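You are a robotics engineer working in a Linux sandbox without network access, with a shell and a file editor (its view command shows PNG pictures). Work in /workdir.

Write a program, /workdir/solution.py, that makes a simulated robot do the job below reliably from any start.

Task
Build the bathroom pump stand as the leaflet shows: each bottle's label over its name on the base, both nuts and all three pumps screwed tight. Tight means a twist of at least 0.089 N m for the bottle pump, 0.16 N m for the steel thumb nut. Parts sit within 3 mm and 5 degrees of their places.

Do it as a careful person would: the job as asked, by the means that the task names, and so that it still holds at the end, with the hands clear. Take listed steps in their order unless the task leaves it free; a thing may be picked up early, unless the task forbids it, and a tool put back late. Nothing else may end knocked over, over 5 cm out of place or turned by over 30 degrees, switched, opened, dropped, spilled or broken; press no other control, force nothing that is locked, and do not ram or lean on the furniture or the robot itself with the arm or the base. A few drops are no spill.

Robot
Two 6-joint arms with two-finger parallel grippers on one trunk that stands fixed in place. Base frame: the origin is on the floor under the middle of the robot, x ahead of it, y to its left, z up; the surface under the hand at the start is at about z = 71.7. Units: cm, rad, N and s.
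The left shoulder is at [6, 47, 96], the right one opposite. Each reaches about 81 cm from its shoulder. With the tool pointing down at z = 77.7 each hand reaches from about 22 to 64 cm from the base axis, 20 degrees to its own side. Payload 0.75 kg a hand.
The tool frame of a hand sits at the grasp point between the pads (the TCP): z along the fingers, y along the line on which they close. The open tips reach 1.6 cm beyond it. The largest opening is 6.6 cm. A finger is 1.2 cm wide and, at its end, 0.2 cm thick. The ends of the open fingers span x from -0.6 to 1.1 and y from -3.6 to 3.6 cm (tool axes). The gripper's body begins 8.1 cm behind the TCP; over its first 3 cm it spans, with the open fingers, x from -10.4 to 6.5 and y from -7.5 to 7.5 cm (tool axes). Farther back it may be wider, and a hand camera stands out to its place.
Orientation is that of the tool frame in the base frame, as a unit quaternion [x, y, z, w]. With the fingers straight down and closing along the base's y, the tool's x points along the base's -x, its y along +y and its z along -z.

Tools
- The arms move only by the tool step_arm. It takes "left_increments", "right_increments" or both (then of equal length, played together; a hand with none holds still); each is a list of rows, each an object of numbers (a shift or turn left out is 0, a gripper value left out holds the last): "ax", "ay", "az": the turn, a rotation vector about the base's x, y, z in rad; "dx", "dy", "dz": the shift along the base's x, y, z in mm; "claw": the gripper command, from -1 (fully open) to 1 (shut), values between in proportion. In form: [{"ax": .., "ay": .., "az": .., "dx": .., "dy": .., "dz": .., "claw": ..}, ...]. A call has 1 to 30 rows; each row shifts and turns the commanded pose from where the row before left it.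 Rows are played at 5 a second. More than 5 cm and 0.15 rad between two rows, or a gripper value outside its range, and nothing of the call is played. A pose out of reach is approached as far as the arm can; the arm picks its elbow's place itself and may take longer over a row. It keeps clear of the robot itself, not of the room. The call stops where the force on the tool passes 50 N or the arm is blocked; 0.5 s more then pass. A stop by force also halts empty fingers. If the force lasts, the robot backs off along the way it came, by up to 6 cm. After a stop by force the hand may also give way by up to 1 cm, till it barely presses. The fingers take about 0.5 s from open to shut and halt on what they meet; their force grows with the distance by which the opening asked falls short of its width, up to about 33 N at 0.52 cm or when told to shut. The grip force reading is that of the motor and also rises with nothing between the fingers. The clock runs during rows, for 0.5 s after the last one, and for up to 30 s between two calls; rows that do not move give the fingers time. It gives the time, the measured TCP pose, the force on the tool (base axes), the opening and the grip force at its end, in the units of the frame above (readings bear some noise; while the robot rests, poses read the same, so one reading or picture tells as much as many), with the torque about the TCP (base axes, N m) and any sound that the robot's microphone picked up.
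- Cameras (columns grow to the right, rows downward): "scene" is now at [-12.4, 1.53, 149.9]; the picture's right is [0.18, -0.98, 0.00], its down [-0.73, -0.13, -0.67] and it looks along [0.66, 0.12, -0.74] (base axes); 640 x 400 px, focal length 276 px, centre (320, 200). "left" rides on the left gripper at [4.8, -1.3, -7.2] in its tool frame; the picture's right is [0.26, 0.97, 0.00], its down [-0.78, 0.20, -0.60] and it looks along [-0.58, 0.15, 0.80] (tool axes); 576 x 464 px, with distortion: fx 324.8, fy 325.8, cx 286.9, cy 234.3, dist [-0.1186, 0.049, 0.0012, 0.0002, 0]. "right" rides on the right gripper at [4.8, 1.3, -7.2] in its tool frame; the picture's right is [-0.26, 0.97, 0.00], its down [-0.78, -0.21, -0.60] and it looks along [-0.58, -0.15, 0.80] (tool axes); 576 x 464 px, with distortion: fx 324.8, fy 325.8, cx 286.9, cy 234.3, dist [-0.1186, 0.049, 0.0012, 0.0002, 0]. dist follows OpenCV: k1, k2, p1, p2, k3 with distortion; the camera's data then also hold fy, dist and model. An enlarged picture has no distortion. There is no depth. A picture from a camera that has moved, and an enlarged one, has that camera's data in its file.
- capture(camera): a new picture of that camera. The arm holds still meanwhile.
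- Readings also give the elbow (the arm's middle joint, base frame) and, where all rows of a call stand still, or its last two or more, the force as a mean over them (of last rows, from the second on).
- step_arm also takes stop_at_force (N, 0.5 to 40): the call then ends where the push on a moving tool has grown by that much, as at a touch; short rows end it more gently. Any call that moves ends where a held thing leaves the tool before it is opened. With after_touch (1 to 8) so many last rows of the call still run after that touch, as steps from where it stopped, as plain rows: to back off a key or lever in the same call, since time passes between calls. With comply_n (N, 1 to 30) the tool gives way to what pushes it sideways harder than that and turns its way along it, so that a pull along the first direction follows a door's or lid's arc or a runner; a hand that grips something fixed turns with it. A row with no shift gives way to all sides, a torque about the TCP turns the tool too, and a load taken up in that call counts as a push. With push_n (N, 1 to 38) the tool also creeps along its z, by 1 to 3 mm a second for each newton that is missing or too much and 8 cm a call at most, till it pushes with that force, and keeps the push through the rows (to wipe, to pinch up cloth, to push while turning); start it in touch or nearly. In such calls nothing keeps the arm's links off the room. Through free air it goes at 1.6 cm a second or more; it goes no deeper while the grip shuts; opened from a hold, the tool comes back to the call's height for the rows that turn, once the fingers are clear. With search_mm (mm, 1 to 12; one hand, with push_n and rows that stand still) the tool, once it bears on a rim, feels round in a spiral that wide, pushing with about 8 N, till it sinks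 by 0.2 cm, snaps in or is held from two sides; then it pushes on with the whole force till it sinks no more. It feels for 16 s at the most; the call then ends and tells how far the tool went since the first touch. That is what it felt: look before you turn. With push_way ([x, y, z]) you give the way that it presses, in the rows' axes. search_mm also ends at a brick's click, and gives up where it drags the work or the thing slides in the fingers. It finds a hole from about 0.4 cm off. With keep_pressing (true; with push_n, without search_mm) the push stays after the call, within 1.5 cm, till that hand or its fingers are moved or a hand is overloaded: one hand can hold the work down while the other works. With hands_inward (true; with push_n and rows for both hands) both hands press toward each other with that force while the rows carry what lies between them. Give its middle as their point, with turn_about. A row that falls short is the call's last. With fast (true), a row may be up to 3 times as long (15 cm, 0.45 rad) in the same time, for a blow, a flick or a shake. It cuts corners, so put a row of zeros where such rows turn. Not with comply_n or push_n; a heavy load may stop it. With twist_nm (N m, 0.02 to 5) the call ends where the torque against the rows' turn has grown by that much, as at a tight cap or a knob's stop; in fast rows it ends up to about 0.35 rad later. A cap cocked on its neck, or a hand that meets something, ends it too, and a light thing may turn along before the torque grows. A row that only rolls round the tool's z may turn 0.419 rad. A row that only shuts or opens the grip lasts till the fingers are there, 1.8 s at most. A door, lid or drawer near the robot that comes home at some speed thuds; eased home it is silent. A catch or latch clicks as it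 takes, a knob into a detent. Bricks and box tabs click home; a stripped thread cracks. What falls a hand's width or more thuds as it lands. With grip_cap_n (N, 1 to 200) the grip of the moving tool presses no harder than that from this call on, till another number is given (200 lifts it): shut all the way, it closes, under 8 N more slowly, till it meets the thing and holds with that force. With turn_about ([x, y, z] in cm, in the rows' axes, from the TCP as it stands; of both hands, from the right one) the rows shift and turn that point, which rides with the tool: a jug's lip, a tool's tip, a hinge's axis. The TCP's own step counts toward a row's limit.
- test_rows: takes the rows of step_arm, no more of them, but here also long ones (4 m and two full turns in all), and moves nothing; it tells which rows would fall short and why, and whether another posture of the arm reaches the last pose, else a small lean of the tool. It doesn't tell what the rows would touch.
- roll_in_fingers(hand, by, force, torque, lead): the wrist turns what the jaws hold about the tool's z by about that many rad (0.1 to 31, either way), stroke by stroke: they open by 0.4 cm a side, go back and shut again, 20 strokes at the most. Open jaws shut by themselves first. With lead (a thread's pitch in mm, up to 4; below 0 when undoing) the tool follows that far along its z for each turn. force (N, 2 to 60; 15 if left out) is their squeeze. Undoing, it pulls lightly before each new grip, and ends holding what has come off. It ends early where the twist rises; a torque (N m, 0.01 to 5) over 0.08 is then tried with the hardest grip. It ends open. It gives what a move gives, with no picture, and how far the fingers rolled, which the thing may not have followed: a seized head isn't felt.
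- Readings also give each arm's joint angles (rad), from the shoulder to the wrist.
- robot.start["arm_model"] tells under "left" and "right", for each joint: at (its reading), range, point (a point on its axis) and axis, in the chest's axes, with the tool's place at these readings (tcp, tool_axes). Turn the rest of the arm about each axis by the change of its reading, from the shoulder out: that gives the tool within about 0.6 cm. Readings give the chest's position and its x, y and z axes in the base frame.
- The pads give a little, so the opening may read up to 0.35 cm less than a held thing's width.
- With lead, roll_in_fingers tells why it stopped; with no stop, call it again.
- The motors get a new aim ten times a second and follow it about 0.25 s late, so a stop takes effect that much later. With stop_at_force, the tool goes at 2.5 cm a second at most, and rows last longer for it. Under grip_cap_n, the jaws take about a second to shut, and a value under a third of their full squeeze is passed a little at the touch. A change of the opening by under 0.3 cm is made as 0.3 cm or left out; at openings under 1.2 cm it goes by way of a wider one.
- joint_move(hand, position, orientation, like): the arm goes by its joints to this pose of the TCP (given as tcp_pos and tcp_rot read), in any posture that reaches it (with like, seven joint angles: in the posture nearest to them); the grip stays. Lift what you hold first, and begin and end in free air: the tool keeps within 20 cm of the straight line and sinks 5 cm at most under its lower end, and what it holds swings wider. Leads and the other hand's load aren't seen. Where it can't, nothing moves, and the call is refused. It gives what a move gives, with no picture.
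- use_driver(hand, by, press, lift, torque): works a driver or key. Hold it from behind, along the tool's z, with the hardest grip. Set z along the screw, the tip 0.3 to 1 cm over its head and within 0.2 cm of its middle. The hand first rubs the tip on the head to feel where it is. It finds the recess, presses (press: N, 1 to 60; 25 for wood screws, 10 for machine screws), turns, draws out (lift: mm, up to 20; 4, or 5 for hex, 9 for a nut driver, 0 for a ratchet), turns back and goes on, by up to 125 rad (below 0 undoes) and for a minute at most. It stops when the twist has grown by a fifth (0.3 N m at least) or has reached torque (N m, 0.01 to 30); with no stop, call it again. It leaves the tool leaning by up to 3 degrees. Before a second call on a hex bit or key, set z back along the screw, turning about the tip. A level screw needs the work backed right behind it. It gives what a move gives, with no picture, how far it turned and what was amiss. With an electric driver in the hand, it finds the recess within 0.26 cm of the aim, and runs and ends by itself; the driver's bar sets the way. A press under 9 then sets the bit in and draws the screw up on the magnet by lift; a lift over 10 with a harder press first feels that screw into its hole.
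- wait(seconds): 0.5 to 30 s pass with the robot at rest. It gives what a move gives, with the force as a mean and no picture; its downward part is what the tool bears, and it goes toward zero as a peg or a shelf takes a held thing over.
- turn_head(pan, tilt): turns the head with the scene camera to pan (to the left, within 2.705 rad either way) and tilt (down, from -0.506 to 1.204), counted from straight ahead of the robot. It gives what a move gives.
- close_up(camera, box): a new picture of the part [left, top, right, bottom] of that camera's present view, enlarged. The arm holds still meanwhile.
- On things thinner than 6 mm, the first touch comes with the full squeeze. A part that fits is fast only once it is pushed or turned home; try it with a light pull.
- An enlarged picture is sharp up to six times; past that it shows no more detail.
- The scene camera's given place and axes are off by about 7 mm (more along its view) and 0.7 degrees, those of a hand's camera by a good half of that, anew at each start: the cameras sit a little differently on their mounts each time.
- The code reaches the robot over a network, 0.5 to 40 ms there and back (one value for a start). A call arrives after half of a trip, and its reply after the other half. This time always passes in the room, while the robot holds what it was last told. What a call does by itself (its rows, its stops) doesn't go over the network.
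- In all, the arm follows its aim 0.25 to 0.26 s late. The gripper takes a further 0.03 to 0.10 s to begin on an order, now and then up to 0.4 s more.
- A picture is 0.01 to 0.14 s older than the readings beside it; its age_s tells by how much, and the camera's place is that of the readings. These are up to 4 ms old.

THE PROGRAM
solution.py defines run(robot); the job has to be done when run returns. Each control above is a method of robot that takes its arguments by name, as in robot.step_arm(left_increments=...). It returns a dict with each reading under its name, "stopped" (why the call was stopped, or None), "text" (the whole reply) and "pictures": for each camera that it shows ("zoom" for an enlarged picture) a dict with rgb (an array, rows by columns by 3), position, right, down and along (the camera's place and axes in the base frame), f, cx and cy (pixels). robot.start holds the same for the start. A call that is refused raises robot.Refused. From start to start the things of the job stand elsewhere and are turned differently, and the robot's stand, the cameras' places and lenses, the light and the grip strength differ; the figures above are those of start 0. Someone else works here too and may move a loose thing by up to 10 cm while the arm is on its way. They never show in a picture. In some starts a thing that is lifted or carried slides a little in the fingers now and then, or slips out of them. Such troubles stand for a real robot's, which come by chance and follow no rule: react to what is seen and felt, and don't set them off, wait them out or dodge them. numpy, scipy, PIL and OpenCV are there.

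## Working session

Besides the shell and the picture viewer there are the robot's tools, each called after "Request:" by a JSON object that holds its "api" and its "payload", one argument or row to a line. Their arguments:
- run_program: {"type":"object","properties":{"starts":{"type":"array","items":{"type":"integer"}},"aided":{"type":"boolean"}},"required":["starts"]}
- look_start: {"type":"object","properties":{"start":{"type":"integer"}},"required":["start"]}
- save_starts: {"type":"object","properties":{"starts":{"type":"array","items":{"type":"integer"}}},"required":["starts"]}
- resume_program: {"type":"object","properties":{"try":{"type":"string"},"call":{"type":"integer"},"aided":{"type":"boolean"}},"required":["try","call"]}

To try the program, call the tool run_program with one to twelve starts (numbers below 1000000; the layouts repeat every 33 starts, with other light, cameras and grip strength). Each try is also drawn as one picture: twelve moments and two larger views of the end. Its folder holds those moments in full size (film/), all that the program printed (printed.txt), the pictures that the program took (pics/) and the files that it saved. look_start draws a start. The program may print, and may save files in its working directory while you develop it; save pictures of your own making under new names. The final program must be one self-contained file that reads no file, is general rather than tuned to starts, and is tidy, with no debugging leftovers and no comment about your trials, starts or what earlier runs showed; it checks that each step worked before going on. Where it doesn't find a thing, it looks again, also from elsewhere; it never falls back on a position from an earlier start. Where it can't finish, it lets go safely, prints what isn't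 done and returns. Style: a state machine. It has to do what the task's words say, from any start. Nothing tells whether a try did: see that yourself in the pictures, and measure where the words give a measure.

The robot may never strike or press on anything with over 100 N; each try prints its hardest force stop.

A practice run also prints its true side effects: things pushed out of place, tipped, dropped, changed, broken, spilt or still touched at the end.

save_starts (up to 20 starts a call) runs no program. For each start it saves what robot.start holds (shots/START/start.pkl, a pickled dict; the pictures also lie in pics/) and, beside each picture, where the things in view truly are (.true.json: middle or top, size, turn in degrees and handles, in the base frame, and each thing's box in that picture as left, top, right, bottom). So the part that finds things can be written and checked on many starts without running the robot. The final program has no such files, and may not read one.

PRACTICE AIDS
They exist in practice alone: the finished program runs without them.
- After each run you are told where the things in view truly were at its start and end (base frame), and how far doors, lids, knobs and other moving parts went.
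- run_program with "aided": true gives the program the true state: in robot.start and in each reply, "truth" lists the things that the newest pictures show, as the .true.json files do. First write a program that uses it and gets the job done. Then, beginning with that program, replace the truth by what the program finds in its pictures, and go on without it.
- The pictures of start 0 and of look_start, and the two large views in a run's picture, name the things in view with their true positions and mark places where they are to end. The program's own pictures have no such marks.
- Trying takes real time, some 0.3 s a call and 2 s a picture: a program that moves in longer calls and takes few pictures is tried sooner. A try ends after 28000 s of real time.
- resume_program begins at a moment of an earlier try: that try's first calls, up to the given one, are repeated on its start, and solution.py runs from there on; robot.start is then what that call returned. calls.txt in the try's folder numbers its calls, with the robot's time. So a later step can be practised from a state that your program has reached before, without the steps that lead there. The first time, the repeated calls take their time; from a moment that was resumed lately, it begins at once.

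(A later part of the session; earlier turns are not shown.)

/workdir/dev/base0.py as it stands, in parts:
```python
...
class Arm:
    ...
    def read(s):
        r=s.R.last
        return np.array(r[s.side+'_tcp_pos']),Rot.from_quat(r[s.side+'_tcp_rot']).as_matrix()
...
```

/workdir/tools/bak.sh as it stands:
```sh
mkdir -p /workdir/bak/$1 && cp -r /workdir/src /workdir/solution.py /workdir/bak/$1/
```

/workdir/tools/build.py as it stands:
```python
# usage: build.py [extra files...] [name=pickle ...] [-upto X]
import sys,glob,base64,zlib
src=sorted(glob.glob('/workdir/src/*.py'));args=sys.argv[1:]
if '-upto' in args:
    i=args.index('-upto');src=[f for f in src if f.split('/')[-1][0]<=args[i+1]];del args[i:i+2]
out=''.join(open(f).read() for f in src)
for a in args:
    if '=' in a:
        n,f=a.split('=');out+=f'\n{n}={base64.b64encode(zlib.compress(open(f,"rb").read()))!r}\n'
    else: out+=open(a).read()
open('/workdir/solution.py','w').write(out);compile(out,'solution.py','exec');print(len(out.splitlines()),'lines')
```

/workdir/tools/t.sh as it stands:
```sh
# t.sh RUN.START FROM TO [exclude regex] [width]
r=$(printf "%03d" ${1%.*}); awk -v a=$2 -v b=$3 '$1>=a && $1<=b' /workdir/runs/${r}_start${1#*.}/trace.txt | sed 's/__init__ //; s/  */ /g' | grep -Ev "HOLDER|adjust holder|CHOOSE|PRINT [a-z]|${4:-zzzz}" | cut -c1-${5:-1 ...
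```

Request:
{"api": "run_program", "payload": {
  "starts": [709,808,841,874,727,760,793,765,798,746,741,774],
  "aided": true
}}

```text
start 709: the program ran to its end; ended at 1368 s after 1274 calls; force stops 0; side effects: none; picture: runs/081_start709/film.png
truly, at the start (base frame, cm): pump stand base middle [25.7, 12.7, 79.2], turned -114.0 degrees; square shampoo bottle middle [23.1, 62.2, 79.0], turned -80.0 degrees; square conditioner bottle middle [34.5, 36.1, 79.0], turned -70.0 degrees; square body wash bottle middle [47.1, 57.3, 79.0], turned -17.0 degrees; collar plate middle [49.7, 18.0, 74.1], turned -81.0 degrees; bottle pump middle [34.3, -23.0, 73.8], turned 52.0 degrees; bottle pump middle [60.1, -14.2, 73.8], turned -153.0 degrees; bottle pump middle [35.1, -11.9, 73.8], turned 179.0 degrees; steel thumb nut middle [61.2, -21.7, 73.0], turned -140.0 degrees; steel thumb nut middle [36.2, -39.8, 73.0], turned -71.0 degrees; wooden pump holder middle [52.0, -17.2, 77.7], turned -78.0 degrees; wooden plate rest middle [49.7, 18.0, 73.1], turned -81.0 degrees; pump stand leaflet middle [69.9, 18.7, 85.6], turned -82.0 degrees
truly, at the end (base frame, cm): pump stand base middle [27.5, 16.8, 79.2], turned -112.0 degrees; square shampoo bottle middle [29.9, 22.5, 79.8], turned -114.0 degrees; square conditioner bottle middle [27.5, 16.8, 79.8], turned -114.0 degrees; square body wash bottle middle [25.1, 11.0, 79.8], turned -114.0 degrees; collar plate middle [27.5, 16.7, 84.6], turned -113.0 degrees; bottle pump middle [24.5, 11.3, 82.5], turned -111.0 degrees; bottle pump middle [26.9, 17.0, 82.5], turned -112.0 degrees; bottle pump middle [29.2, 22.8, 82.5], turned -111.0 degrees; steel thumb nut middle [31.9, 27.4,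 85.5], turned 101.0 degrees; steel thumb nut middle [23.1, 6.1, 85.5], turned 171.0 degrees
calls 1274 clock 1368 cpu 197 mishaps 0 PRINT The pump stand is built.

start 808: the program ran to its end; ended at 1252 s after 1191 calls; force stops 0; side effects: none; picture: runs/081_start808/film.png
truly, at the start (base frame, cm): pump stand base middle [25.8, 12.6, 79.2], turned -114.0 degrees; square shampoo bottle middle [23.1, 62.2, 79.0], turned -80.0 degrees; square conditioner bottle middle [34.5, 36.1, 79.0], turned -70.0 degrees; square body wash bottle middle [47.1, 57.3, 79.0], turned -17.0 degrees; collar plate middle [49.7, 18.0, 74.1], turned -81.0 degrees; bottle pump middle [34.7, -22.5, 73.6], turned 52.0 degrees; bottle pump middle [60.1, -14.2, 73.8], turned -153.0 degrees; bottle pump middle [35.1, -11.9, 73.8], turned 179.0 degrees; steel thumb nut middle [36.2, -39.8, 73.0], turned -71.0 degrees; wooden plate rest middle [49.7, 18.0, 73.1], turned -81.0 degrees; wooden pump holder middle [52.0, -17.2, 77.7], turned -78.0 degrees; pump stand leaflet middle [69.9, 18.7, 85.6], turned -82.0 degrees
truly, at the end (base frame, cm): pump stand base middle [26.1, 16.7, 79.2], turned -116.0 degrees; square shampoo bottle middle [28.9, 22.3, 79.8], turned -117.0 degrees; square conditioner bottle middle [26.1, 16.7, 79.8], turned -118.0 degrees; square body wash bottle middle [23.4, 11.2, 79.8], turned -117.0 degrees; collar plate middle [26.1, 16.7, 84.6], turned -116.0 degrees; bottle pump middle [22.8, 11.5, 82.5], turned -117.0 degrees; bottle pump middle [25.5, 17.0, 82.5], turned -116.0 degrees; bottle pump middle [28.2, 22.6, 82.5], turned -115.0 degrees; steel thumb nut middle [31.2, 27.0, 85.5], turned 96.0 degrees; steel thumb nut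 middle [21.0, 6.4, 85.5], turned 162.0 degrees
calls 1191 clock 1251 cpu 164 mishaps 0 PRINT The pump stand is built.

start 841: the program ran to its end; ended at 1350 s after 1262 calls; force stops 0; side effects: none; picture: runs/081_start841/film.png
truly, at the start (base frame, cm): pump stand base middle [25.8, 12.6, 79.2], turned -114.0 degrees; square shampoo bottle middle [23.1, 62.2, 79.0], turned -80.0 degrees; square conditioner bottle middle [34.5, 36.1, 79.0], turned -70.0 degrees; square body wash bottle middle [47.1, 57.3, 79.0], turned -17.0 degrees; collar plate middle [49.7, 18.0, 74.1], turned -81.0 degrees; bottle pump middle [34.8, -22.5, 73.6], turned 50.0 degrees; bottle pump middle [60.0, -14.2, 73.8], turned -152.0 degrees; bottle pump middle [34.3, -11.8, 73.6], turned 177.0 degrees; steel thumb nut middle [61.2, -21.8, 73.0], turned -140.0 degrees; steel thumb nut middle [36.2, -39.8, 73.0], turned -71.0 degrees; wooden pump holder middle [52.0, -17.2, 77.7], turned -78.0 degrees; wooden plate rest middle [49.7, 18.0, 73.1], turned -81.0 degrees; pump stand leaflet middle [69.9, 18.7, 85.6], turned -82.0 degrees
truly, at the end (base frame, cm): pump stand base middle [26.8, 17.6, 79.2], turned -113.0 degrees; square shampoo bottle middle [29.2, 23.3, 79.8], turned -115.0 degrees; square conditioner bottle middle [26.7, 17.6, 79.8], turned -115.0 degrees; square body wash bottle middle [24.3, 11.9, 79.8], turned -115.0 degrees; collar plate middle [26.8, 17.6, 84.6], turned -114.0 degrees; bottle pump middle [26.1, 17.9, 82.5], turned -113.0 degrees; bottle pump middle [23.6, 12.2, 82.5], turned -113.0 degrees; bottle pump middle [28.6, 23.6, 82.5], turned -118.0 degrees; steel thumb nut middle [31.3, 28.2, 85.5], turned 93.0 degrees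; steel thumb nut middle [22.2, 7.1, 85.5], turned 152.0 degrees
calls 1262 clock 1350 cpu 190 mishaps 1 PRINT The pump stand is built.

start 874: the program ran to its end; ended at 1280 s after 1191 calls; force stops 0; side effects: none; picture: runs/081_start874/film.png
truly, at the start (base frame, cm): pump stand base middle [25.8, 12.6, 79.2], turned -114.0 degrees; square shampoo bottle middle [23.1, 62.2, 79.0], turned -80.0 degrees; square conditioner bottle middle [34.5, 36.1, 79.0], turned -70.0 degrees; square body wash bottle middle [47.1, 57.3, 79.0], turned -17.0 degrees; collar plate middle [49.7, 18.0, 74.1], turned -81.0 degrees; bottle pump middle [34.3, -23.0, 73.8], turned 52.0 degrees; bottle pump middle [60.1, -14.2, 73.8], turned -153.0 degrees; bottle pump middle [35.1, -11.9, 73.8], turned 179.0 degrees; steel thumb nut middle [36.2, -39.8, 73.0], turned -71.0 degrees; wooden plate rest middle [49.7, 18.0, 73.1], turned -81.0 degrees; wooden pump holder middle [52.0, -17.2, 77.7], turned -78.0 degrees; pump stand leaflet middle [69.9, 18.7, 85.6], turned -82.0 degrees
truly, at the end (base frame, cm): pump stand base middle [26.9, 16.0, 79.2], turned -134.0 degrees; square shampoo bottle middle [31.1, 20.5, 79.8], turned -135.0 degrees; square conditioner bottle middle [26.9, 16.0, 79.8], turned -135.0 degrees; square body wash bottle middle [22.6, 11.5, 79.8], turned -135.0 degrees; collar plate middle [26.8, 16.0, 84.6], turned -134.0 degrees; bottle pump middle [26.3, 16.5, 82.5], turned -132.0 degrees; bottle pump middle [22.1, 12.0, 82.5], turned -134.0 degrees; bottle pump middle [30.6, 21.0, 82.5], turned -133.0 degrees; steel thumb nut middle [34.8, 24.3, 85.5], turned 77.0 degrees; steel thumb nut middle [18.9, 7.7, 85.5], turned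 128.0 degrees
calls 1191 clock 1279 cpu 168 mishaps 0 PRINT The pump stand is built.

start 727: the program ran to its end; ended at 1256 s after 1188 calls; force stops 0; side effects: none; picture: runs/081_start727/film.png
truly, at the start (base frame, cm): pump stand base middle [27.5, 16.5, 77.9], turned 90.0 degrees; square shampoo bottle middle [50.2, 46.6, 77.7], turned 113.0 degrees; square conditioner bottle middle [38.0, 14.7, 77.7], turned 85.0 degrees; square body wash bottle middle [33.4, 35.5, 77.7], turned -136.0 degrees; collar plate middle [47.2, 3.0, 72.9], turned -85.0 degrees; bottle pump middle [30.4, -21.4, 72.9], turned -49.0 degrees; bottle pump middle [32.4, -1.2, 72.5], turned 38.0 degrees; bottle pump middle [25.2, -7.1, 72.5], turned -173.0 degrees; steel thumb nut middle [53.3, -12.8, 71.7], turned 59.0 degrees; steel thumb nut middle [29.6, -20.6, 71.7], turned -4.0 degrees; wooden plate rest middle [47.2, 3.0, 71.8], turned -85.0 degrees; wooden pump holder middle [51.7, -28.1, 76.4], turned -89.0 degrees; pump stand leaflet middle [66.5, 13.4, 84.3], turned -88.0 degrees
truly, at the end (base frame, cm): pump stand base middle [27.2, 16.7, 77.9], turned 90.0 degrees; square shampoo bottle middle [27.2, 10.5, 78.5], turned 88.0 degrees; square conditioner bottle middle [27.2, 16.7, 78.5], turned 88.0 degrees; square body wash bottle middle [27.2, 22.9, 78.5], turned 88.0 degrees; collar plate middle [27.3, 16.7, 83.3], turned 90.0 degrees; bottle pump middle [27.9, 10.5, 81.2], turned 89.0 degrees; bottle pump middle [27.9, 22.9, 81.2], turned 93.0 degrees; bottle pump middle [27.9, 16.7, 81.2], turned 90.0 degrees; steel thumb nut middle [27.3, 28.2, 84.3], turned 142.0 degrees; steel thumb nut middle [27.2, 5.2, 84.3], turned 80.0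 degrees
calls 1188 clock 1256 cpu 109 mishaps 0 PRINT The pump stand is built.

start 760: the program ran to its end; ended at 1323 s after 1250 calls; force stops 0; side effects: none; picture: runs/081_start760/film.png
truly, at the start (base frame, cm): pump stand base middle [27.5, 16.5, 77.9], turned 90.0 degrees; square shampoo bottle middle [50.2, 46.6, 77.7], turned 113.0 degrees; square conditioner bottle middle [38.0, 14.7, 77.7], turned 85.0 degrees; square body wash bottle middle [33.4, 35.5, 77.7], turned -136.0 degrees; collar plate middle [47.2, 3.0, 72.9], turned -85.0 degrees; bottle pump middle [29.2, -19.5, 72.9], turned 96.0 degrees; bottle pump middle [32.8, -0.8, 72.3], turned 37.0 degrees; bottle pump middle [24.4, -7.1, 72.3], turned -175.0 degrees; steel thumb nut middle [53.3, -12.8, 71.7], turned 59.0 degrees; steel thumb nut middle [29.6, -20.6, 71.7], turned -4.0 degrees; wooden plate rest middle [47.2, 3.0, 71.8], turned -85.0 degrees; wooden pump holder middle [51.7, -28.1, 76.4], turned -89.0 degrees; pump stand leaflet middle [66.5, 13.4, 84.3], turned -88.0 degrees
truly, at the end (base frame, cm): pump stand base middle [27.3, 16.4, 77.9], turned 90.0 degrees; square shampoo bottle middle [27.3, 10.2, 78.5], turned 88.0 degrees; square conditioner bottle middle [27.3, 16.4, 78.5], turned 89.0 degrees; square body wash bottle middle [27.3, 22.6, 78.5], turned 89.0 degrees; collar plate middle [27.2, 16.5, 83.3], turned 90.0 degrees; bottle pump middle [28.0, 10.2, 81.2], turned 90.0 degrees; bottle pump middle [28.0, 16.4, 81.2], turned 91.0 degrees; bottle pump middle [28.0, 22.6, 81.2], turned 91.0 degrees; steel thumb nut middle [27.3, 27.9, 84.3], turned 135.0 degrees; steel thumb nut middle [27.3, 4.9, 84.3], turned 77.0 degrees
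calls 1250 clock 1322 cpu 119 mishaps 0 PRINT The pump stand is built.

start 793: the program ran to its end; ended at 1190 s after 1133 calls; force stops 0; side effects: none; picture: runs/081_start793/film.png
truly, at the start (base frame, cm): pump stand base middle [27.5, 16.5, 77.9], turned 90.0 degrees; square shampoo bottle middle [50.2, 46.6, 77.7], turned 113.0 degrees; square conditioner bottle middle [38.0, 14.7, 77.7], turned 85.0 degrees; square body wash bottle middle [33.4, 35.5, 77.7], turned -136.0 degrees; collar plate middle [47.2, 3.0, 72.9], turned -85.0 degrees; bottle pump middle [30.4, -21.4, 72.9], turned -50.0 degrees; bottle pump middle [32.4, -1.2, 72.5], turned 38.0 degrees; bottle pump middle [25.2, -7.1, 72.5], turned -173.0 degrees; steel thumb nut middle [53.3, -12.8, 71.7], turned 59.0 degrees; steel thumb nut middle [29.6, -20.6, 71.7], turned -4.0 degrees; wooden plate rest middle [47.2, 3.0, 71.8], turned -85.0 degrees; pump stand leaflet middle [66.5, 13.4, 84.3], turned -88.0 degrees; wooden pump holder middle [51.7, -28.1, 76.4], turned -89.0 degrees
truly, at the end (base frame, cm): pump stand base middle [27.1, 16.4, 77.9], turned 89.0 degrees; square shampoo bottle middle [26.9, 10.2, 78.5], turned 87.0 degrees; square conditioner bottle middle [27.1, 16.4, 78.5], turned 87.0 degrees; square body wash bottle middle [27.2, 22.6, 78.5], turned 87.0 degrees; collar plate middle [27.1, 16.3, 83.3], turned 89.0 degrees; bottle pump middle [27.6, 10.2, 81.2], turned 89.0 degrees; bottle pump middle [27.8, 16.4, 81.2], turned 91.0 degrees; bottle pump middle [27.9, 22.6, 81.2], turned 87.0 degrees; steel thumb nut middle [27.3, 27.9, 84.3], turned 137.0 degrees; steel thumb nut middle [26.8, 4.9, 84.3], turned 68.0 degrees
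calls 1133 clock 1189 cpu 111 mishaps 1 PRINT The pump stand is built.

start 765: the program ran to its end; ended at 1246 s after 1233 calls; force stops 0; side effects: none; picture: runs/081_start765/film.png
truly, at the start (base frame, cm): pump stand base middle [41.3, -4.5, 79.4], turned -87.0 degrees; square shampoo bottle middle [29.0, 12.5, 79.1], turned 56.0 degrees; square conditioner bottle middle [25.8, 23.0, 79.1], turned -148.0 degrees; square body wash bottle middle [30.2, 33.0, 79.1], turned 99.0 degrees; collar plate middle [55.4, 7.6, 74.3], turned -90.0 degrees; bottle pump middle [47.5, -27.9, 73.6], turned 139.0 degrees; bottle pump middle [50.3, -47.0, 73.7], turned 166.0 degrees; bottle pump middle [43.3, -43.2, 74.5], turned 67.0 degrees; steel thumb nut middle [60.5, -13.0, 73.1], turned 75.0 degrees; steel thumb nut middle [41.5, -37.7, 73.1], turned -99.0 degrees; wooden pump holder middle [57.3, -32.9, 77.8], turned -84.0 degrees; wooden plate rest middle [55.4, 7.6, 73.2], turned -90.0 degrees
truly, at the end (base frame, cm): pump stand base middle [40.9, -4.1, 79.4], turned -89.0 degrees; square shampoo bottle middle [40.9, 2.1, 79.9], turned -91.0 degrees; square conditioner bottle middle [40.9, -4.1, 79.9], turned -91.0 degrees; square body wash bottle middle [41.0, -10.3, 79.9], turned -91.0 degrees; collar plate middle [40.9, -4.1, 84.7], turned -89.0 degrees; bottle pump middle [40.2, 2.1, 82.7], turned -88.0 degrees; bottle pump middle [40.3, -10.3, 82.7], turned -90.0 degrees; bottle pump middle [40.2, -4.1, 82.7], turned -91.0 degrees; steel thumb nut middle [40.8, 7.4, 85.7], turned 132.0 degrees; steel thumb nut middle [41.0, -15.6, 85.7], turned 165.0 degrees
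calls 1233 clock 1246 cpu 119 mishaps 1 PRINT The pump stand is built.

start 798: the program ran to its end; ended at 1206 s after 1172 calls; force stops 0; side effects: none; picture: runs/081_start798/film.png
truly, at the start (base frame, cm): pump stand base middle [41.3, -4.5, 79.4], turned -87.0 degrees; square shampoo bottle middle [29.0, 12.5, 79.1], turned 56.0 degrees; square conditioner bottle middle [25.8, 22.9, 79.1], turned -148.0 degrees; square body wash bottle middle [30.2, 33.0, 79.1], turned 99.0 degrees; collar plate middle [55.4, 7.6, 74.3], turned -90.0 degrees; bottle pump middle [47.4, -27.8, 73.6], turned 135.0 degrees; bottle pump middle [50.8, -47.3, 73.7], turned 170.0 degrees; bottle pump middle [42.6, -42.6, 73.7], turned 115.0 degrees; steel thumb nut middle [60.5, -13.1, 73.1], turned 75.0 degrees; steel thumb nut middle [41.4, -37.7, 73.1], turned -99.0 degrees; wooden pump holder middle [57.2, -32.9, 77.8], turned -84.0 degrees; wooden plate rest middle [55.4, 7.6, 73.2], turned -90.0 degrees
truly, at the end (base frame, cm): pump stand base middle [41.1, -4.3, 79.4], turned -88.0 degrees; square shampoo bottle middle [40.9, 1.9, 79.9], turned -89.0 degrees; square conditioner bottle middle [41.1, -4.3, 79.9], turned -89.0 degrees; square body wash bottle middle [41.3, -10.5, 79.9], turned -90.0 degrees; collar plate middle [41.0, -4.3, 84.7], turned -88.0 degrees; bottle pump middle [40.2, 1.9, 82.7], turned -86.0 degrees; bottle pump middle [40.6, -10.5, 82.7], turned -88.0 degrees; bottle pump middle [40.4, -4.3, 82.7], turned -89.0 degrees; steel thumb nut middle [40.7, 7.2, 85.7], turned 144.0 degrees; steel thumb nut middle [41.4, -15.8, 85.7], turned 155.0 degrees
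calls 1172 clock 1205 cpu 111 mishaps 2 PRINT The pump stand is built.

start 746: the program ran to its end; ended at 1167 s after 1158 calls; force stops 0; side effects: none; picture: runs/081_start746/film.png
truly, at the start (base frame, cm): pump stand base middle [33.4, 5.7, 79.3], turned -90.0 degrees; square shampoo bottle middle [44.2, 24.2, 79.0], turned 177.0 degrees; square conditioner bottle middle [49.2, 38.8, 79.0], turned -34.0 degrees; square body wash bottle middle [31.9, 48.3, 79.0], turned -146.0 degrees; collar plate middle [48.2, 6.0, 74.2], turned -82.0 degrees; bottle pump middle [46.6, -18.2, 74.3], turned -140.0 degrees; bottle pump middle [42.3, -43.9, 73.6], turned 166.0 degrees; bottle pump middle [35.6, -35.5, 73.8], turned 30.0 degrees; steel thumb nut middle [38.0, -17.4, 73.0], turned -180.0 degrees; steel thumb nut middle [30.6, -38.8, 73.0], turned -167.0 degrees; wooden plate rest middle [48.2, 6.0, 73.1], turned -82.0 degrees; wooden pump holder middle [49.0, -30.4, 77.7], turned -82.0 degrees; pump stand leaflet middle [73.8, -1.5, 85.6], turned -91.0 degrees
truly, at the end (base frame, cm): pump stand base middle [33.3, 5.6, 79.3], turned -91.0 degrees; square shampoo bottle middle [33.4, 11.8, 79.8], turned -93.0 degrees; square conditioner bottle middle [33.3, 5.6, 79.8], turned -93.0 degrees; square body wash bottle middle [33.1, -0.6, 79.8], turned -92.0 degrees; collar plate middle [33.2, 5.6, 84.6], turned -91.0 degrees; bottle pump middle [32.4, -0.6, 82.6], turned -94.0 degrees; bottle pump middle [32.6, 5.6, 82.6], turned -90.0 degrees; bottle pump middle [32.7, 11.8, 82.6], turned -91.0 degrees; steel thumb nut middle [33.0, -5.9, 85.6], turned 80.0 degrees; steel thumb nut middle [33.5, 17.1, 85.6], turned 123.0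 degrees
calls 1158 clock 1166 cpu 102 mishaps 0 PRINT The pump stand is built.

start 741: the program ran to its end; ended at 1400 s after 1280 calls; force stops 0; side effects: none; picture: runs/081_start741/film.png
truly, at the start (base frame, cm): pump stand base middle [25.4, 18.8, 78.1], turned 128.0 degrees; square shampoo bottle middle [34.6, 64.2, 77.9], turned -173.0 degrees; square conditioner bottle middle [39.2, 47.3, 73.5], turned -62.0 degrees; square body wash bottle middle [41.2, 38.3, 75.6], turned 38.0 degrees; collar plate middle [42.5, 29.5, 73.0], turned -68.0 degrees; bottle pump middle [45.0, -13.3, 73.5], turned 169.0 degrees; bottle pump middle [41.7, -27.2, 72.6], turned 119.0 degrees; bottle pump middle [55.3, -24.9, 72.6], turned -45.0 degrees; steel thumb nut middle [46.8, 11.3, 71.9], turned 114.0 degrees; steel thumb nut middle [58.7, 12.5, 71.9], turned -106.0 degrees; wooden plate rest middle [41.9, 29.5, 72.0], turned -64.0 degrees; pump stand leaflet middle [62.3, 33.1, 84.4], turned -59.0 degrees; wooden pump holder middle [49.0, -12.1, 76.6], turned -78.0 degrees
truly, at the end (base frame, cm): pump stand base middle [29.3, 13.7, 78.1], turned 127.0 degrees; square shampoo bottle middle [33.1, 8.8, 78.7], turned 126.0 degrees; square conditioner bottle middle [29.3, 13.7, 78.7], turned 126.0 degrees; square body wash bottle middle [25.5, 18.6, 78.7], turned 126.0 degrees; collar plate middle [29.2, 13.8, 83.5], turned -52.0 degrees; bottle pump middle [26.1, 19.1, 81.4], turned 127.0 degrees; bottle pump middle [29.8, 14.2, 81.4], turned 128.0 degrees; bottle pump middle [33.6, 9.2, 81.4], turned 128.0 degrees; steel thumb nut middle [36.3, 4.6, 84.4], turned -135.0 degrees; steel thumb nut middle [22.3, 22.9, 84.4], turned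 14.0 degrees
calls 1280 clock 1400 cpu 258 mishaps 7 PRINT The pump stand is built.

start 774: the program ran to its end; ended at 895 s after 692 calls; force stops 0; side effects: none; picture: runs/081_start774/film.png
truly, at the start (base frame, cm): pump stand base middle [25.4, 18.8, 78.1], turned 128.0 degrees; square shampoo bottle middle [34.6, 64.2, 77.9], turned -173.0 degrees; square conditioner bottle middle [43.9, 51.0, 77.9], turned 31.0 degrees; square body wash bottle middle [43.8, 36.0, 75.6], turned -87.0 degrees; collar plate middle [42.8, 30.2, 73.0], turned -71.0 degrees; bottle pump middle [45.0, -13.3, 73.5], turned 169.0 degrees; bottle pump middle [41.8, -27.1, 72.6], turned 112.0 degrees; bottle pump middle [55.3, -24.9, 72.6], turned -45.0 degrees; steel thumb nut middle [46.8, 11.3, 71.9], turned 114.0 degrees; steel thumb nut middle [58.7, 12.5, 71.9], turned -106.0 degrees; wooden plate rest middle [42.7, 30.0, 72.0], turned -70.0 degrees; wooden pump holder middle [49.0, -12.1, 76.6], turned -78.0 degrees; pump stand leaflet middle [62.2, 33.1, 84.4], turned -59.0 degrees
truly, at the end (base frame, cm): pump stand base middle [25.4, 18.8, 78.1], turned 128.0 degrees; square shampoo bottle middle [34.6, 64.2, 77.9], turned -173.0 degrees; square conditioner bottle middle [43.9, 51.0, 77.9], turned 31.0 degrees; square body wash bottle middle [43.8, 36.0, 75.6], turned -87.0 degrees; collar plate middle [42.8, 30.2, 73.0], turned -71.0 degrees; bottle pump middle [45.0, -13.3, 73.5], turned 169.0 degrees; bottle pump middle [41.8, -27.1, 72.6], turned 112.0 degrees; bottle pump middle [55.3, -24.9, 72.6], turned -45.0 degrees; steel thumb nut middle [46.8, 11.3, 71.9], turned 114.0 degrees; steel thumb nut middle [58.7, 12.5,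 71.9], turned -106.0 degrees
calls 692 clock 895 cpu 339 mishaps 43 PRINT Not done: the body wash bottle isn't in place; the conditioner bottle isn't in place; the shampoo bottle isn't in place; the plate isn't in place; the nut isn't in place; the nut isn't in place; the pump isn't in place; the pump isn't in place; the pump isn't in place
```

```bash
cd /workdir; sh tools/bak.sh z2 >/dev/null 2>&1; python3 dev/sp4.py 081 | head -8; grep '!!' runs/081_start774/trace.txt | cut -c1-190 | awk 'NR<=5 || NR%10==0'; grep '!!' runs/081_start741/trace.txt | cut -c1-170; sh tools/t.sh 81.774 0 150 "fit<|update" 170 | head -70
```

```text
081 808 pump1 788 lt0 y 0.0 1.0 from 173.0 hand 176 idle 0.103 -0.00 0.02 0.06 0.07 0.08 s0.04 0.24 s0.51

081 709 pump0 1210 lt0 y 2.0 1.0 from 162.0 hand 166 idle 0.103 -0.00 0.01 0.13 s0.14 s0.15 s0.11 s0.17 s0.57
081 746 pump0 917 lt0 y 1.0 0.0 from 143.0 hand 148 idle 0.127 -0.04 -0.03 0.00 0.00 0.12 s0.07 0.18 s0.25
081 793 pump0 771 lt0 y 2.0 2.0 from 140.0 hand 143 idle 0.092 0.06 -0.00 0.09 s0.14 s0.18 s0.15 s0.15 s0.42
081 841 pump0 1007 lt0 y 2.0 0.0 from 9.0 hand 11 idle 0.098 0.56
  60    104 !! EXAMINE shampoo Mishap("the bottle isn't where it was thought") @ examine
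 104    200 !! EXAMINE shampoo Mishap("the bottle isn't where it was thought") @ examine
 115    216 !! EXAMINE shampoo Mishap("the bottle isn't where it was thought") @ examine
 134    246 !! EXAMINE shampoo Mishap("the bottle isn't where it was thought") @ examine
 148    268 !! EXAMINE shampoo Mishap("the bottle isn't where it was thought") @ examine
 224    358 !! EXAMINE shampoo Mishap("the bottle isn't where it was thought") @ examine
 372    536 !! EXAMINE shampoo Mishap("the bottle isn't where it was thought") @ examine
 503    683 !! EXAMINE shampoo Mishap("the bottle isn't where it was thought") @ examine
 646    855 !! EXAMINE shampoo Mishap("the bottle isn't where it was thought") @ examine
  95    186 !! EXAMINE shampoo Mishap("the bottle isn't where it was thought") @ examine
 108    203 !! EXAMINE shampoo Mishap("the bottle isn't where it was thought") @ examine
 127    229 !! EXAMINE shampoo Mishap("the bottle isn't where it was thought") @ examine
 143    251 !! EXAMINE shampoo Mishap("the bottle isn't where it was thought") @ examine
 163    279 !! EXAMINE shampoo Mishap("the bottle isn't where it was thought") @ examine
 178    294 !! EXAMINE shampoo Mishap("the bottle isn't where it was thought") @ examine
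 193    309 !! EXAMINE shampoo Mishap("the bottle isn't where it was thought") @ examine
 0 0 START -
 4 6 CALIBRATE -
 10 6 find leaflet(63,33) holder(50,-13) base(27,18) body(36,64) conditioner(45,51) shampoo(37,35) plate? nut0? nut1? pump0? pump1? pump2? cpu8
 46 67 calibrate True (25.91,18.51,71.33 y127.9 t0.0) ERR[ 0.51 -0.29 0.13] y128 t0 pockets [ 6.25 0. -6.25] scene d[-0.13 -0.04 -0.32|-0.4 0.0 0.3] cpu9
 46 67 REVIEW -
 52 67 find leaflet? holder? base(26,19) body? conditioner? shampoo? plate? nut0? nut1? pump0? pump1? pump2? 
 52 67 find leaflet(63,33) holder(50,-13) base(26,19) body(36,64) conditioner(45,51) shampoo(36,35) plate(44,30) nut0(59,12) nut1(47,11) pump0(44,-27) pump1? pump2? cpu19
 52 67 EXAMINE body
 56 94 find leaflet(63,33) holder(50,-13) base(26,19) body(35,64) conditioner(45,51) shampoo(36,35) plate(44,30) nut0(59,12) nut1(47,11) pump0(44,-27) pump1? pump2? cpu3
 56 94 find leaflet(63,33) holder(50,-13) base(26,19) body(35,64) conditioner(45,51) shampoo(36,35) plate(44,30) nut0(59,12) nut1(47,11) pump0(44,-27) pump1? pump2? cpu3
 56 94 examine body (35.49,63.69,71.23 y-174.1 t0.2) ERR[ 0.89 -0.49 0.03] y-173 t0 w0.66 frontTrue cpu6
 56 94 EXAMINE shampoo
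 60 104 examine shampoo None w0.00 frontFalse 
 60 104 !! EXAMINE shampoo Mishap("the bottle isn't where it was thought") @ examine
 60 104 RECOVER shampoo
 61 109 REVIEW shampoo
 67 109 find leaflet(63,33) holder(50,-13) base(26,19) body(35,64) conditioner(45,51) shampoo? plate(44,30) nut0(59,12) nut1(47,11) pump0(44,-27) pump1? pump2? 
 67 109 find leaflet(63,33) holder(50,-13) base(26,19) body(35,64) conditioner(45,51) shampoo(54,-60) plate(44,30) nut0(59,12) nut1(47,11) pump0(44,-27) pump1? pump2? cpu
 67 109 EXAMINE conditioner
 71 123 find leaflet(63,33) holder(50,-13) base(26,19) body(35,64) conditioner(45,50) shampoo(54,-60) plate(44,30) nut0(59,12) nut1(47,11) pump0(44,-27) pump1? pump2? cpu
 71 123 find leaflet(63,33) holder(50,-13) base(26,19) body(35,64) conditioner(45,50) shampoo(54,-60) plate(44,30) nut0(59,12) nut1(47,11) pump0(44,-27) pump1? pump2? 
 71 123 examine conditioner (44.69,50.36,71.21 y30.3 t0.4) ERR[ 0.81 -0.6 0.01] y31 t0 w0.22 frontTrue cpu6
 71 123 EXAMINE plate
 75 134 find leaflet(63,33) holder(50,-13) base(26,19) body(35,64) conditioner(45,50) shampoo(54,-60) plate(43,30) nut0(59,12) nut1(47,11) pump0(44,-27) pump1? pump2? cpu
 75 134 find leaflet(63,33) holder(50,-13) base(26,19) body(35,64) conditioner(45,50) shampoo(54,-60) plate(43,30) nut0(59,12) nut1(47,11) pump0(44,-27) pump1? pump2? cpu
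 75 134 examine plate (43.40,29.70,72.96 y108.4 t0.3) ERR[ 0.6 -0.5 0.21] y-71 t0 w0.00 frontTrue cpu10
 75 134 EXAMINE nut1
 79 149 find leaflet(63,33) holder(50,-13) base(26,19) body(35,64) conditioner(45,50) shampoo(54,-60) plate(43,30) nut0(59,12) nut1(47,11) pump0(44,-27) pump1? pump2? 
 79 149 find leaflet(63,33) holder(50,-13) base(26,19) body(35,64) conditioner(45,50) shampoo(54,-60) plate(43,30) nut0(59,12) nut1(47,11) pump0(44,-27) pump1? pump2? 
 79 149 examine nut1 (47.26,10.82,71.23 y-0.0 t0.0) ERR[ 0.46 -0.48 0.03] y114 t0 w0.00 frontTrue cpu5
 79 149 EXAMINE nut0
 83 158 find leaflet(63,33) holder(50,-13) base(26,19) body(35,64) conditioner(45,50) shampoo(54,-60) plate(43,30) nut0(59,12) nut1(47,11) pump0(44,-27) pump1? pump2? 
 83 158 find leaflet(63,33) holder(50,-13) base(26,19) body(35,64) conditioner(45,50) shampoo(54,-60) plate(43,30) nut0(59,12) nut1(47,11) pump0(44,-27) pump1? pump2? 
 83 158 examine nut0 (59.14,11.89,71.23 y0.0 t0.1) ERR[ 0.44 -0.61 0.03] y-106 t0 w0.00 frontTrue cpu5
 83 158 EXAMINE holder
 88 172 find leaflet(63,33) holder(49,-12) base(26,19) body(35,64) conditioner(45,50) shampoo(54,-60) plate(43,30) nut0(59,12) nut1(47,11) pump0(44,-27) pump1(47,-11) pum
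 88 172 find leaflet(63,33) holder(49,-12) base(26,19) body(35,64) conditioner(45,50) shampoo(54,-60) plate(43,30) nut0(59,12) nut1(47,11) pump0(44,-27) pump1(47,-11) pum
 88 172 examine holder (49.40,-12.43,71.21 y102.0 t0.2) ERR[ 0.39 -0.35 -0.04] y-78 t0 w0.00 frontTrue cpu6
 88 172 EXAMINE pump2
 92 182 find leaflet(63,33) holder(49,-12) base(26,19) body(35,64) conditioner(45,50) shampoo(54,-60) plate(43,30) nut0(59,12) nut1(47,11) pump0(44,-27) pump1(47,-11) pum
 92 182 find leaflet(63,33) holder(49,-12) base(26,19) body(35,64) conditioner(45,50) shampoo(54,-60) plate(43,30) nut0(59,12) nut1(47,11) pump0(44,-27) pump1(47,-11) pum
 92 182 examine pump2 (53.19,-26.68,72.73 y-134.9 t89.8) ERR[ 0.31 -0.37 0.11] y-45 t90 w0.00 frontTrue 
 92 182 EXAMINE pump0
 96 186 find leaflet(63,33) holder(49,-12) base(26,19) body(35,64) conditioner(45,50) shampoo(54,-60) plate(43,30) nut0(59,12) nut1(47,11) pump0(45,-27) pump1(47,-11) pum
 96 186 find leaflet(63,33) holder(49,-12) base(26,19) body(35,64) conditioner(45,50) shampoo(54,-60) plate(43,30) nut0(59,12) nut1(47,11) pump0(45,-27) pump1(47,-11) pum
 96 186 examine pump0 (44.73,-27.03,72.73 y21.5 t90.1) ERR[ 0.16 -0.25 0.16] y112 t90 w0.00 frontTrue cpu4
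 96 186 EXAMINE pump1
 100 194 find leaflet(63,33) holder(49,-13) base(26,19) body(35,64) conditioner(45,50) shampoo(54,-60) plate(43,30) nut0(59,12) nut1(47,11) pump0(45,-27) pump1(46,-11) pu
 100 194 find leaflet(63,33) holder(49,-13) base(26,19) body(35,64) conditioner(45,50) shampoo(54,-60) plate(43,30) nut0(59,12) nut1(47,11) pump0(45,-27) pump1(46,-11) pu
 100 194 examine pump1 (46.50,-11.26,73.53 y79.1 t90.2) ERR[ 0.28 -0.47 0.01] y169 t90 w0.00 frontTrue 
 100 194 EXAMINE shampoo
 104 200 examine shampoo None w0.00 frontFalse 
 104 200 !! EXAMINE shampoo Mishap("the bottle isn't where it was thought") @ examine
 104 200 RECOVER shampoo
 105 204 REVIEW shampoo
 111 204 find leaflet(63,33) holder(49,-13) base(26,19) body(35,64) conditioner(45,50) shampoo? plate(43,30) nut0(59,12) nut1(47,11) pump0(45,-27) pump1(46,-11) pump2(53,
 111 204 find leaflet(63,33) holder(49,-13) base(26,19) body(35,64) conditioner(45,50) shampoo(54,-60) plate(43,30) nut0(59,12) nut1(47,11) pump0(45,-27) pump1(46,-11) pu
 111 204 EXAMINE shampoo
 115 216 examine shampoo None w0.00 frontFalse 
 115 216 !! EXAMINE shampoo Mishap("the bottle isn't where it was thought") @ examine
 115 216 RECOVER shampoo
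 116 220 REVIEW shampoo
 122 220 find leaflet(63,33) holder(49,-13) base(26,19) body(35,64) conditioner(45,50) shampoo? plate(43,30) nut0(59,12) nut1(47,11) pump0(45,-27) pump1(46,-11) pump2? 
 122 220 find leaflet(63,33) holder(49,-13) base(26,19) body(35,64) conditioner(45,50) shampoo? plate(43,30) nut0(59,12) nut1(47,11) pump0(45,-27) pump1(46,-11) pump2? cp
 122 220 EXPLORE shampoo
 124 230 find leaflet(63,33) holder(49,-13) base(26,19) body(35,64) conditioner(45,50) shampoo(56,-12) plate(43,30) nut0(59,12) nut1(47,11) pump0(45,-27) pump1(46,-11) pu
 124 230 EXAMINE pump2
 128 235 find leaflet(63,33) holder(49,-12) base(26,19) body(35,64) conditioner(45,50) shampoo(56,-12) plate(43,30) nut0(59,12) nut1(47,11) pump0(45,-27) pump1(46,-11) pu
 128 235 find leaflet(63,33) holder(49,-12) base(26,19) body(35,64) conditioner(45,50) shampoo(56,-12) plate(43,30) nut0(59,12) nut1(47,11) pump0(45,-27) pump1(46,-11) pu
 128 235 examine pump2 (53.23,-26.67,72.73 y-134.9 t90.0) ERR[ 0.34 -0.37 0.12] y-45 t90 w0.00 frontTrue cpu4
```

```bash
cd /workdir; grep -n "def _locate" -A78 src/h_eyes.py | cut -d- -f2- 
```

```text
388:    def _locate(self, thing, views):
        """Finds the exact pose of a thing that is near where it was thought; tells whether it is there."""
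        kind, others, on_stand = thing.kind, self.world.solids(thing), self.world.on_stand(thing.pose)
        seen = self._fit_mounted(thing, thing.pose, views) if on_stand else None
        if seen is not None:
            thing.set_pose(seen)
            return True
        fits = [Fit(kind.sketch, thing.pose, views, LOOSE if on_stand else kind.spread(thing.pose), 0.8, others)]
        if kind.name == "nut":
            fits.append(Fit(NUT, fits[0].pose @ NUT_FLIPPED, views, kind.spread(thing.pose), 0.8, others))
        for rests in kind.rests:
            if max(min(fit.quality, merit(kind, fit, views, others)) for fit in fits) > max(kind.quality + 0.12, 0.75):
                break
            found = self._search(thing, rests, views[:2], (thing.pose[:2, 3] - 6, thing.pose[:2, 3] + 6), 4, 0.85)
            found.sort(key=lambda where: norm(where[:3, 3] - thing.pose[:3, 3]) // 2.5)
            fits += [Fit(kind.sketch, where, views, kind.spread(where), 0.3, others) for where in found[:1]]
        fit = max(fits, key=lambda f: merit(kind, f, views, others))
        singly = (merit(kind, Fit(kind.sketch, fit.pose, [view], UPRIGHT, 0.4, others), [view], others)
                  for view in views)
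        there = merit(kind, fit, views, others) > 0.85 * kind.quality or min(singly) > kind.quality
        if not there or not self._is_new(thing, fit.pose):
            return False
        if kind.name == "pump":
            fit = Fit(PUMP, spout_turn(fit.pose, views, others), views, LOOSE, 0.2, others)
        self._adopt(thing, fit.pose)
        return True

    def _read_label(self, bottle, views):
        """Turns the bottle's pose to its label; gives the faces that are still in question."""
        faces, others = [bottle.pose @ turn for turn in turned(EYE, 2 * PI, PI / 2)], self.world.solids(bottle)
        band = np.vstack([put(face, [(x, -BOTTLE_HALF, z) for x in (-1.2, 0, 1.2) for z in (9.3, 10.2)])
                          for face in faces])
        colours = [colour for view in views for colour in view.look_up(band, self.world.solids())]
        bottle.warmth = warmth(colours) if colours else bottle.warmth
        readings = [[mark for mark in (lettering(view, face, others) for view in views) if mark is not None]
                    for face in faces]
        marks = np.array([np.mean(reading) if reading else np.nan for reading in readings])
        open_faces = [face for face, mark in zip(faces, marks) if not mark < 0.025]
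        if np.nan_to_num(marks).max() > 0.045 or not np.isnan(marks).any():
            open_faces = [faces[np.nanargmax(marks)]]
        bottle.set_pose(open_faces[0])
        bottle.front_known = len(open_faces) == 1
        if bottle.front_known:
            fits = [Fit(bottle.shape, bottle.pose @ turn_z(yaw), views, bottle.kind.spread(bottle.pose), 0.3, others)
                    for yaw in (0, -0.08, 0.08)]
            bottle.set_pose(max(fits, key=lambda fit: fit.quality).pose)
        return [] if bottle.front_known else open_faces

    def examine(self, thing):
        """Looks at a thing closely from two or more sides, and loses it if it isn't there."""
        world, views = self.world, []
        faces = [thing.pose @ turn for turn in turned(EYE, 2 * PI, PI / 2)] if thing in world.bottles else []

        def wish(toward, _):
            cost = 1.5 * np.abs(toward[..., 2] - 0.85)
            for earlier in views:
                apart = norm(toward - unit(earlier.eye - thing.solid.points.mean(0)), axis=-1)
                cost = cost + 7 * np.clip(1 - apart / 0.7, 0, 1)
            return cost - sum(1.5 * (toward @ face[:3, 1] < -0.4) for face in faces)

        while len(views) < (5 if faces else 2):
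            points = thing.solid.points[::len(thing.solid.points) // 40]
            view = self.look_at(points, thing.kind.distance, world.solids(thing), wish)
            views += [view] if view else []
            if (len(views) > 1 or not view) and not self._locate(thing, views or [self.scene(points)]):
                self.refute(thing)
                return
            if len(views) > 1 and thing in world.bottles:
                faces = self._read_label(thing, views)
            if not view:
                break
        thing.examined, thing.unexplored = True, 1.0
        if world.holder.solid and thing is not world.holder:
            self.adjust(world.holder, views, (0.4, 0.4, 0.2, 0.003, 0.003, 0.02), 60)
        for view in views[:2]:
            self.find(view, world.nuts + world.pumps, (thing.solid.low[:2] - 6, thing.solid.high[:2] + 6))

    def adjust(self, thing, views, spread, least=15):
        """Corrects a thing's pose a little; tells False if it should show in these views and doesn't."""
```

```bash
cd /workdir && python3 tools/build.py && grep -n -i -E "trace|pickle|truth|SNAP" solution.py | head; awk 'length>120' solution.py | wc -l; wc -l solution.py; python3 -c "import ast;ast.parse(open('solution.py').read())"; cp solution.py bak/solution_final5.py; diff bak/solution_final3.py solution.py
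```

```text
3179 lines
0
3179 solution.py
1130a1131,1132
> # How far from the table's edge a thing is put down at least, and from where on it can't roll off.
> LEAST_BRINK, SAFE_BRINK = 3.0, 9.0
1235a1238
>         self.brinks = np.full(len(self.grid), SAFE_BRINK)
1373c1376,1377
<         bare = bare.reshape(self.grid_shape) if cramped else self.shrunk(bare)
---
>         brinks = self.brinks.reshape(self.grid_shape)
>         bare = (bare.reshape(self.grid_shape) if cramped else self.shrunk(bare)) & (brinks > LEAST_BRINK - 2 * cramped)
1393c1397,1398
<                         costs.append(0.3 * (6 - gap) + 0.02 * abs(norm((x, y) - self.base.pose[:2, 3]) - berth))
---
>                         costs.append(0.3 * (6 - gap) + 0.2 * (SAFE_BRINK - brinks[tuple(cells.T)].min())
>                                      + 0.02 * abs(norm((x, y) - self.base.pose[:2, 3]) - berth))
2012a2018,2042
> def table_edges(view, inside, height, others):
>     """The table's edges that a view shows round these points, each as its outward direction and its offset.
> 
>     They are long straight steps in tint, square to each other; the floor may well have the table's colour.
>     """
>     xs, ys = (np.arange(low - 6, high + 6, 0.5) for low, high in zip(*ZONE))
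>     places = np.dstack(np.meshgrid(xs, ys, height, indexing="ij"))
>     shown = view.shows(places.reshape(-1, 3), others).reshape(len(xs), -1)
>     shown = cv2.erode(shown.astype(np.uint8), np.ones((7, 7))) > 0
>     colours = cv2.GaussianBlur(view.sample(view.project(places)), (0, 0), 0.8) + 1
>     steps = np.stack(np.gradient(colours / colours.sum(2, keepdims=True), axis=(0, 1)), 3)[shown]
>     places, steps = places[shown, :2], steps / (norm(steps, axis=(1, 2), keepdims=True) + 0.001)
> 
>     def edge(angle):
>         outward = np.array([np.cos(angle), np.sin(angle)])
>         least = (inside[:, :2] @ outward).max()
>         lines = np.round(2 * (places @ outward - least)).clip(0).astype(int)
>         strengths = norm([np.bincount(lines, step) for step in (steps @ outward).T], axis=0) / (np.bincount(lines) + 30)
>         return strengths.max(), outward, least + np.argmax(strengths >= max(0.33, 0.7 * strengths.max())) / 2
> 
>     frames = ([edge(angle + k * PI / 2) for k in range(4)] for angle in np.arange(0, PI / 2, 0.01))
>     best = max(frames, key=lambda frame: sum(strength ** 2 for strength, *_ in frame))
>     return [(outward, offset) for strength, outward, offset in best if strength > 0.33]
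> 
> 
2020c2050
<         self.overview, self.refuted, self.stand_seen, self.drift = None, [], None, None
---
>         self.overview, self.maps, self.refuted, self.stand_seen, self.drift = None, 0, [], None, None
2179,2181c2209,2210
<         points = world.grid + UP * world.table
<         shown = view.shows(points, world.solids())
<         world.unseen = np.where(world.shrunk(view.shows(points + UP, world.solids())).ravel(), 0.05, 1.0)
---
>         seen = view.shows(world.grid + UP * (world.table + 1), world.solids())
>         world.unseen = np.where(world.shrunk(seen).ravel(), 0.05, 1.0)
2183,2186c2212,2226
<             tints = view.look_up(points[shown]) + 1
<             tints /= tints.sum(1, keepdims=True)
<             near = norm(points[shown] - world.base.pose[:3, 3], axis=1).argsort()[:250]
<             world.bare[shown] |= norm(tints - np.median(tints[near], 0), axis=1) < 0.025
---
>             self._map_table(view)
> 
>     def _map_table(self, view):
>         """Notes for each place on the grid whether it is bare, and how far it lies inside the table's edges."""
>         world, points = self.world, self.world.grid + UP * self.world.table
>         shown = view.shows(points, world.solids())
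>         tints = view.look_up(points[shown]) + 1
>         tints /= tints.sum(1, keepdims=True)
>         near = norm(points[shown] - world.base.pose[:3, 3], axis=1).argsort()[:250]
>         world.bare[shown] |= norm(tints - np.median(tints[near], 0), axis=1) < 0.025
>         self.maps += 1
>         if self.maps <= 3:
>             large = np.array([t.pose[:3, 3] for t in world.things if t.solid and t not in world.nuts + world.pumps])
>             for outward, offset in table_edges(view, large, world.table, world.solids()):
>                 world.brinks = np.minimum(world.brinks, offset - points[:, :2] @ outward)
2570c2610
<         self.span, self.offset = (0, 0), EYE
---
>         self.span, self.offset, self.first_headings = (0, 0), EYE, {}
2986a3027
>             self.first_headings[thing] = heading(thing.slot[:3, 0])
3014c3055
<         thing.tight = thing.tight and thing.slot[2, 3] - thread.seat < (0.45 if thing.twisted > thread.run else 0.3)
---
>         thing.tight = thing.tight and self._is_home()
3017a3059,3066
> 
>     def _is_home(self):
>         """Tells whether a part that felt tight is seen down on its seat, a pump also with its last turn complete."""
>         thing, thread = self.thing, THREADS[self.thing.kind.name]
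>         short = 0.03 < wrap(heading(thing.slot[:3, 0]) - self.first_headings[thing]) < 1
>         if short and thing in self.world.pumps and self.tries[State.TURN, thing] < 3:
>             return False
>         return thing.slot[2, 3] - thread.seat < (0.45 if thing.twisted > thread.run else 0.3)
```

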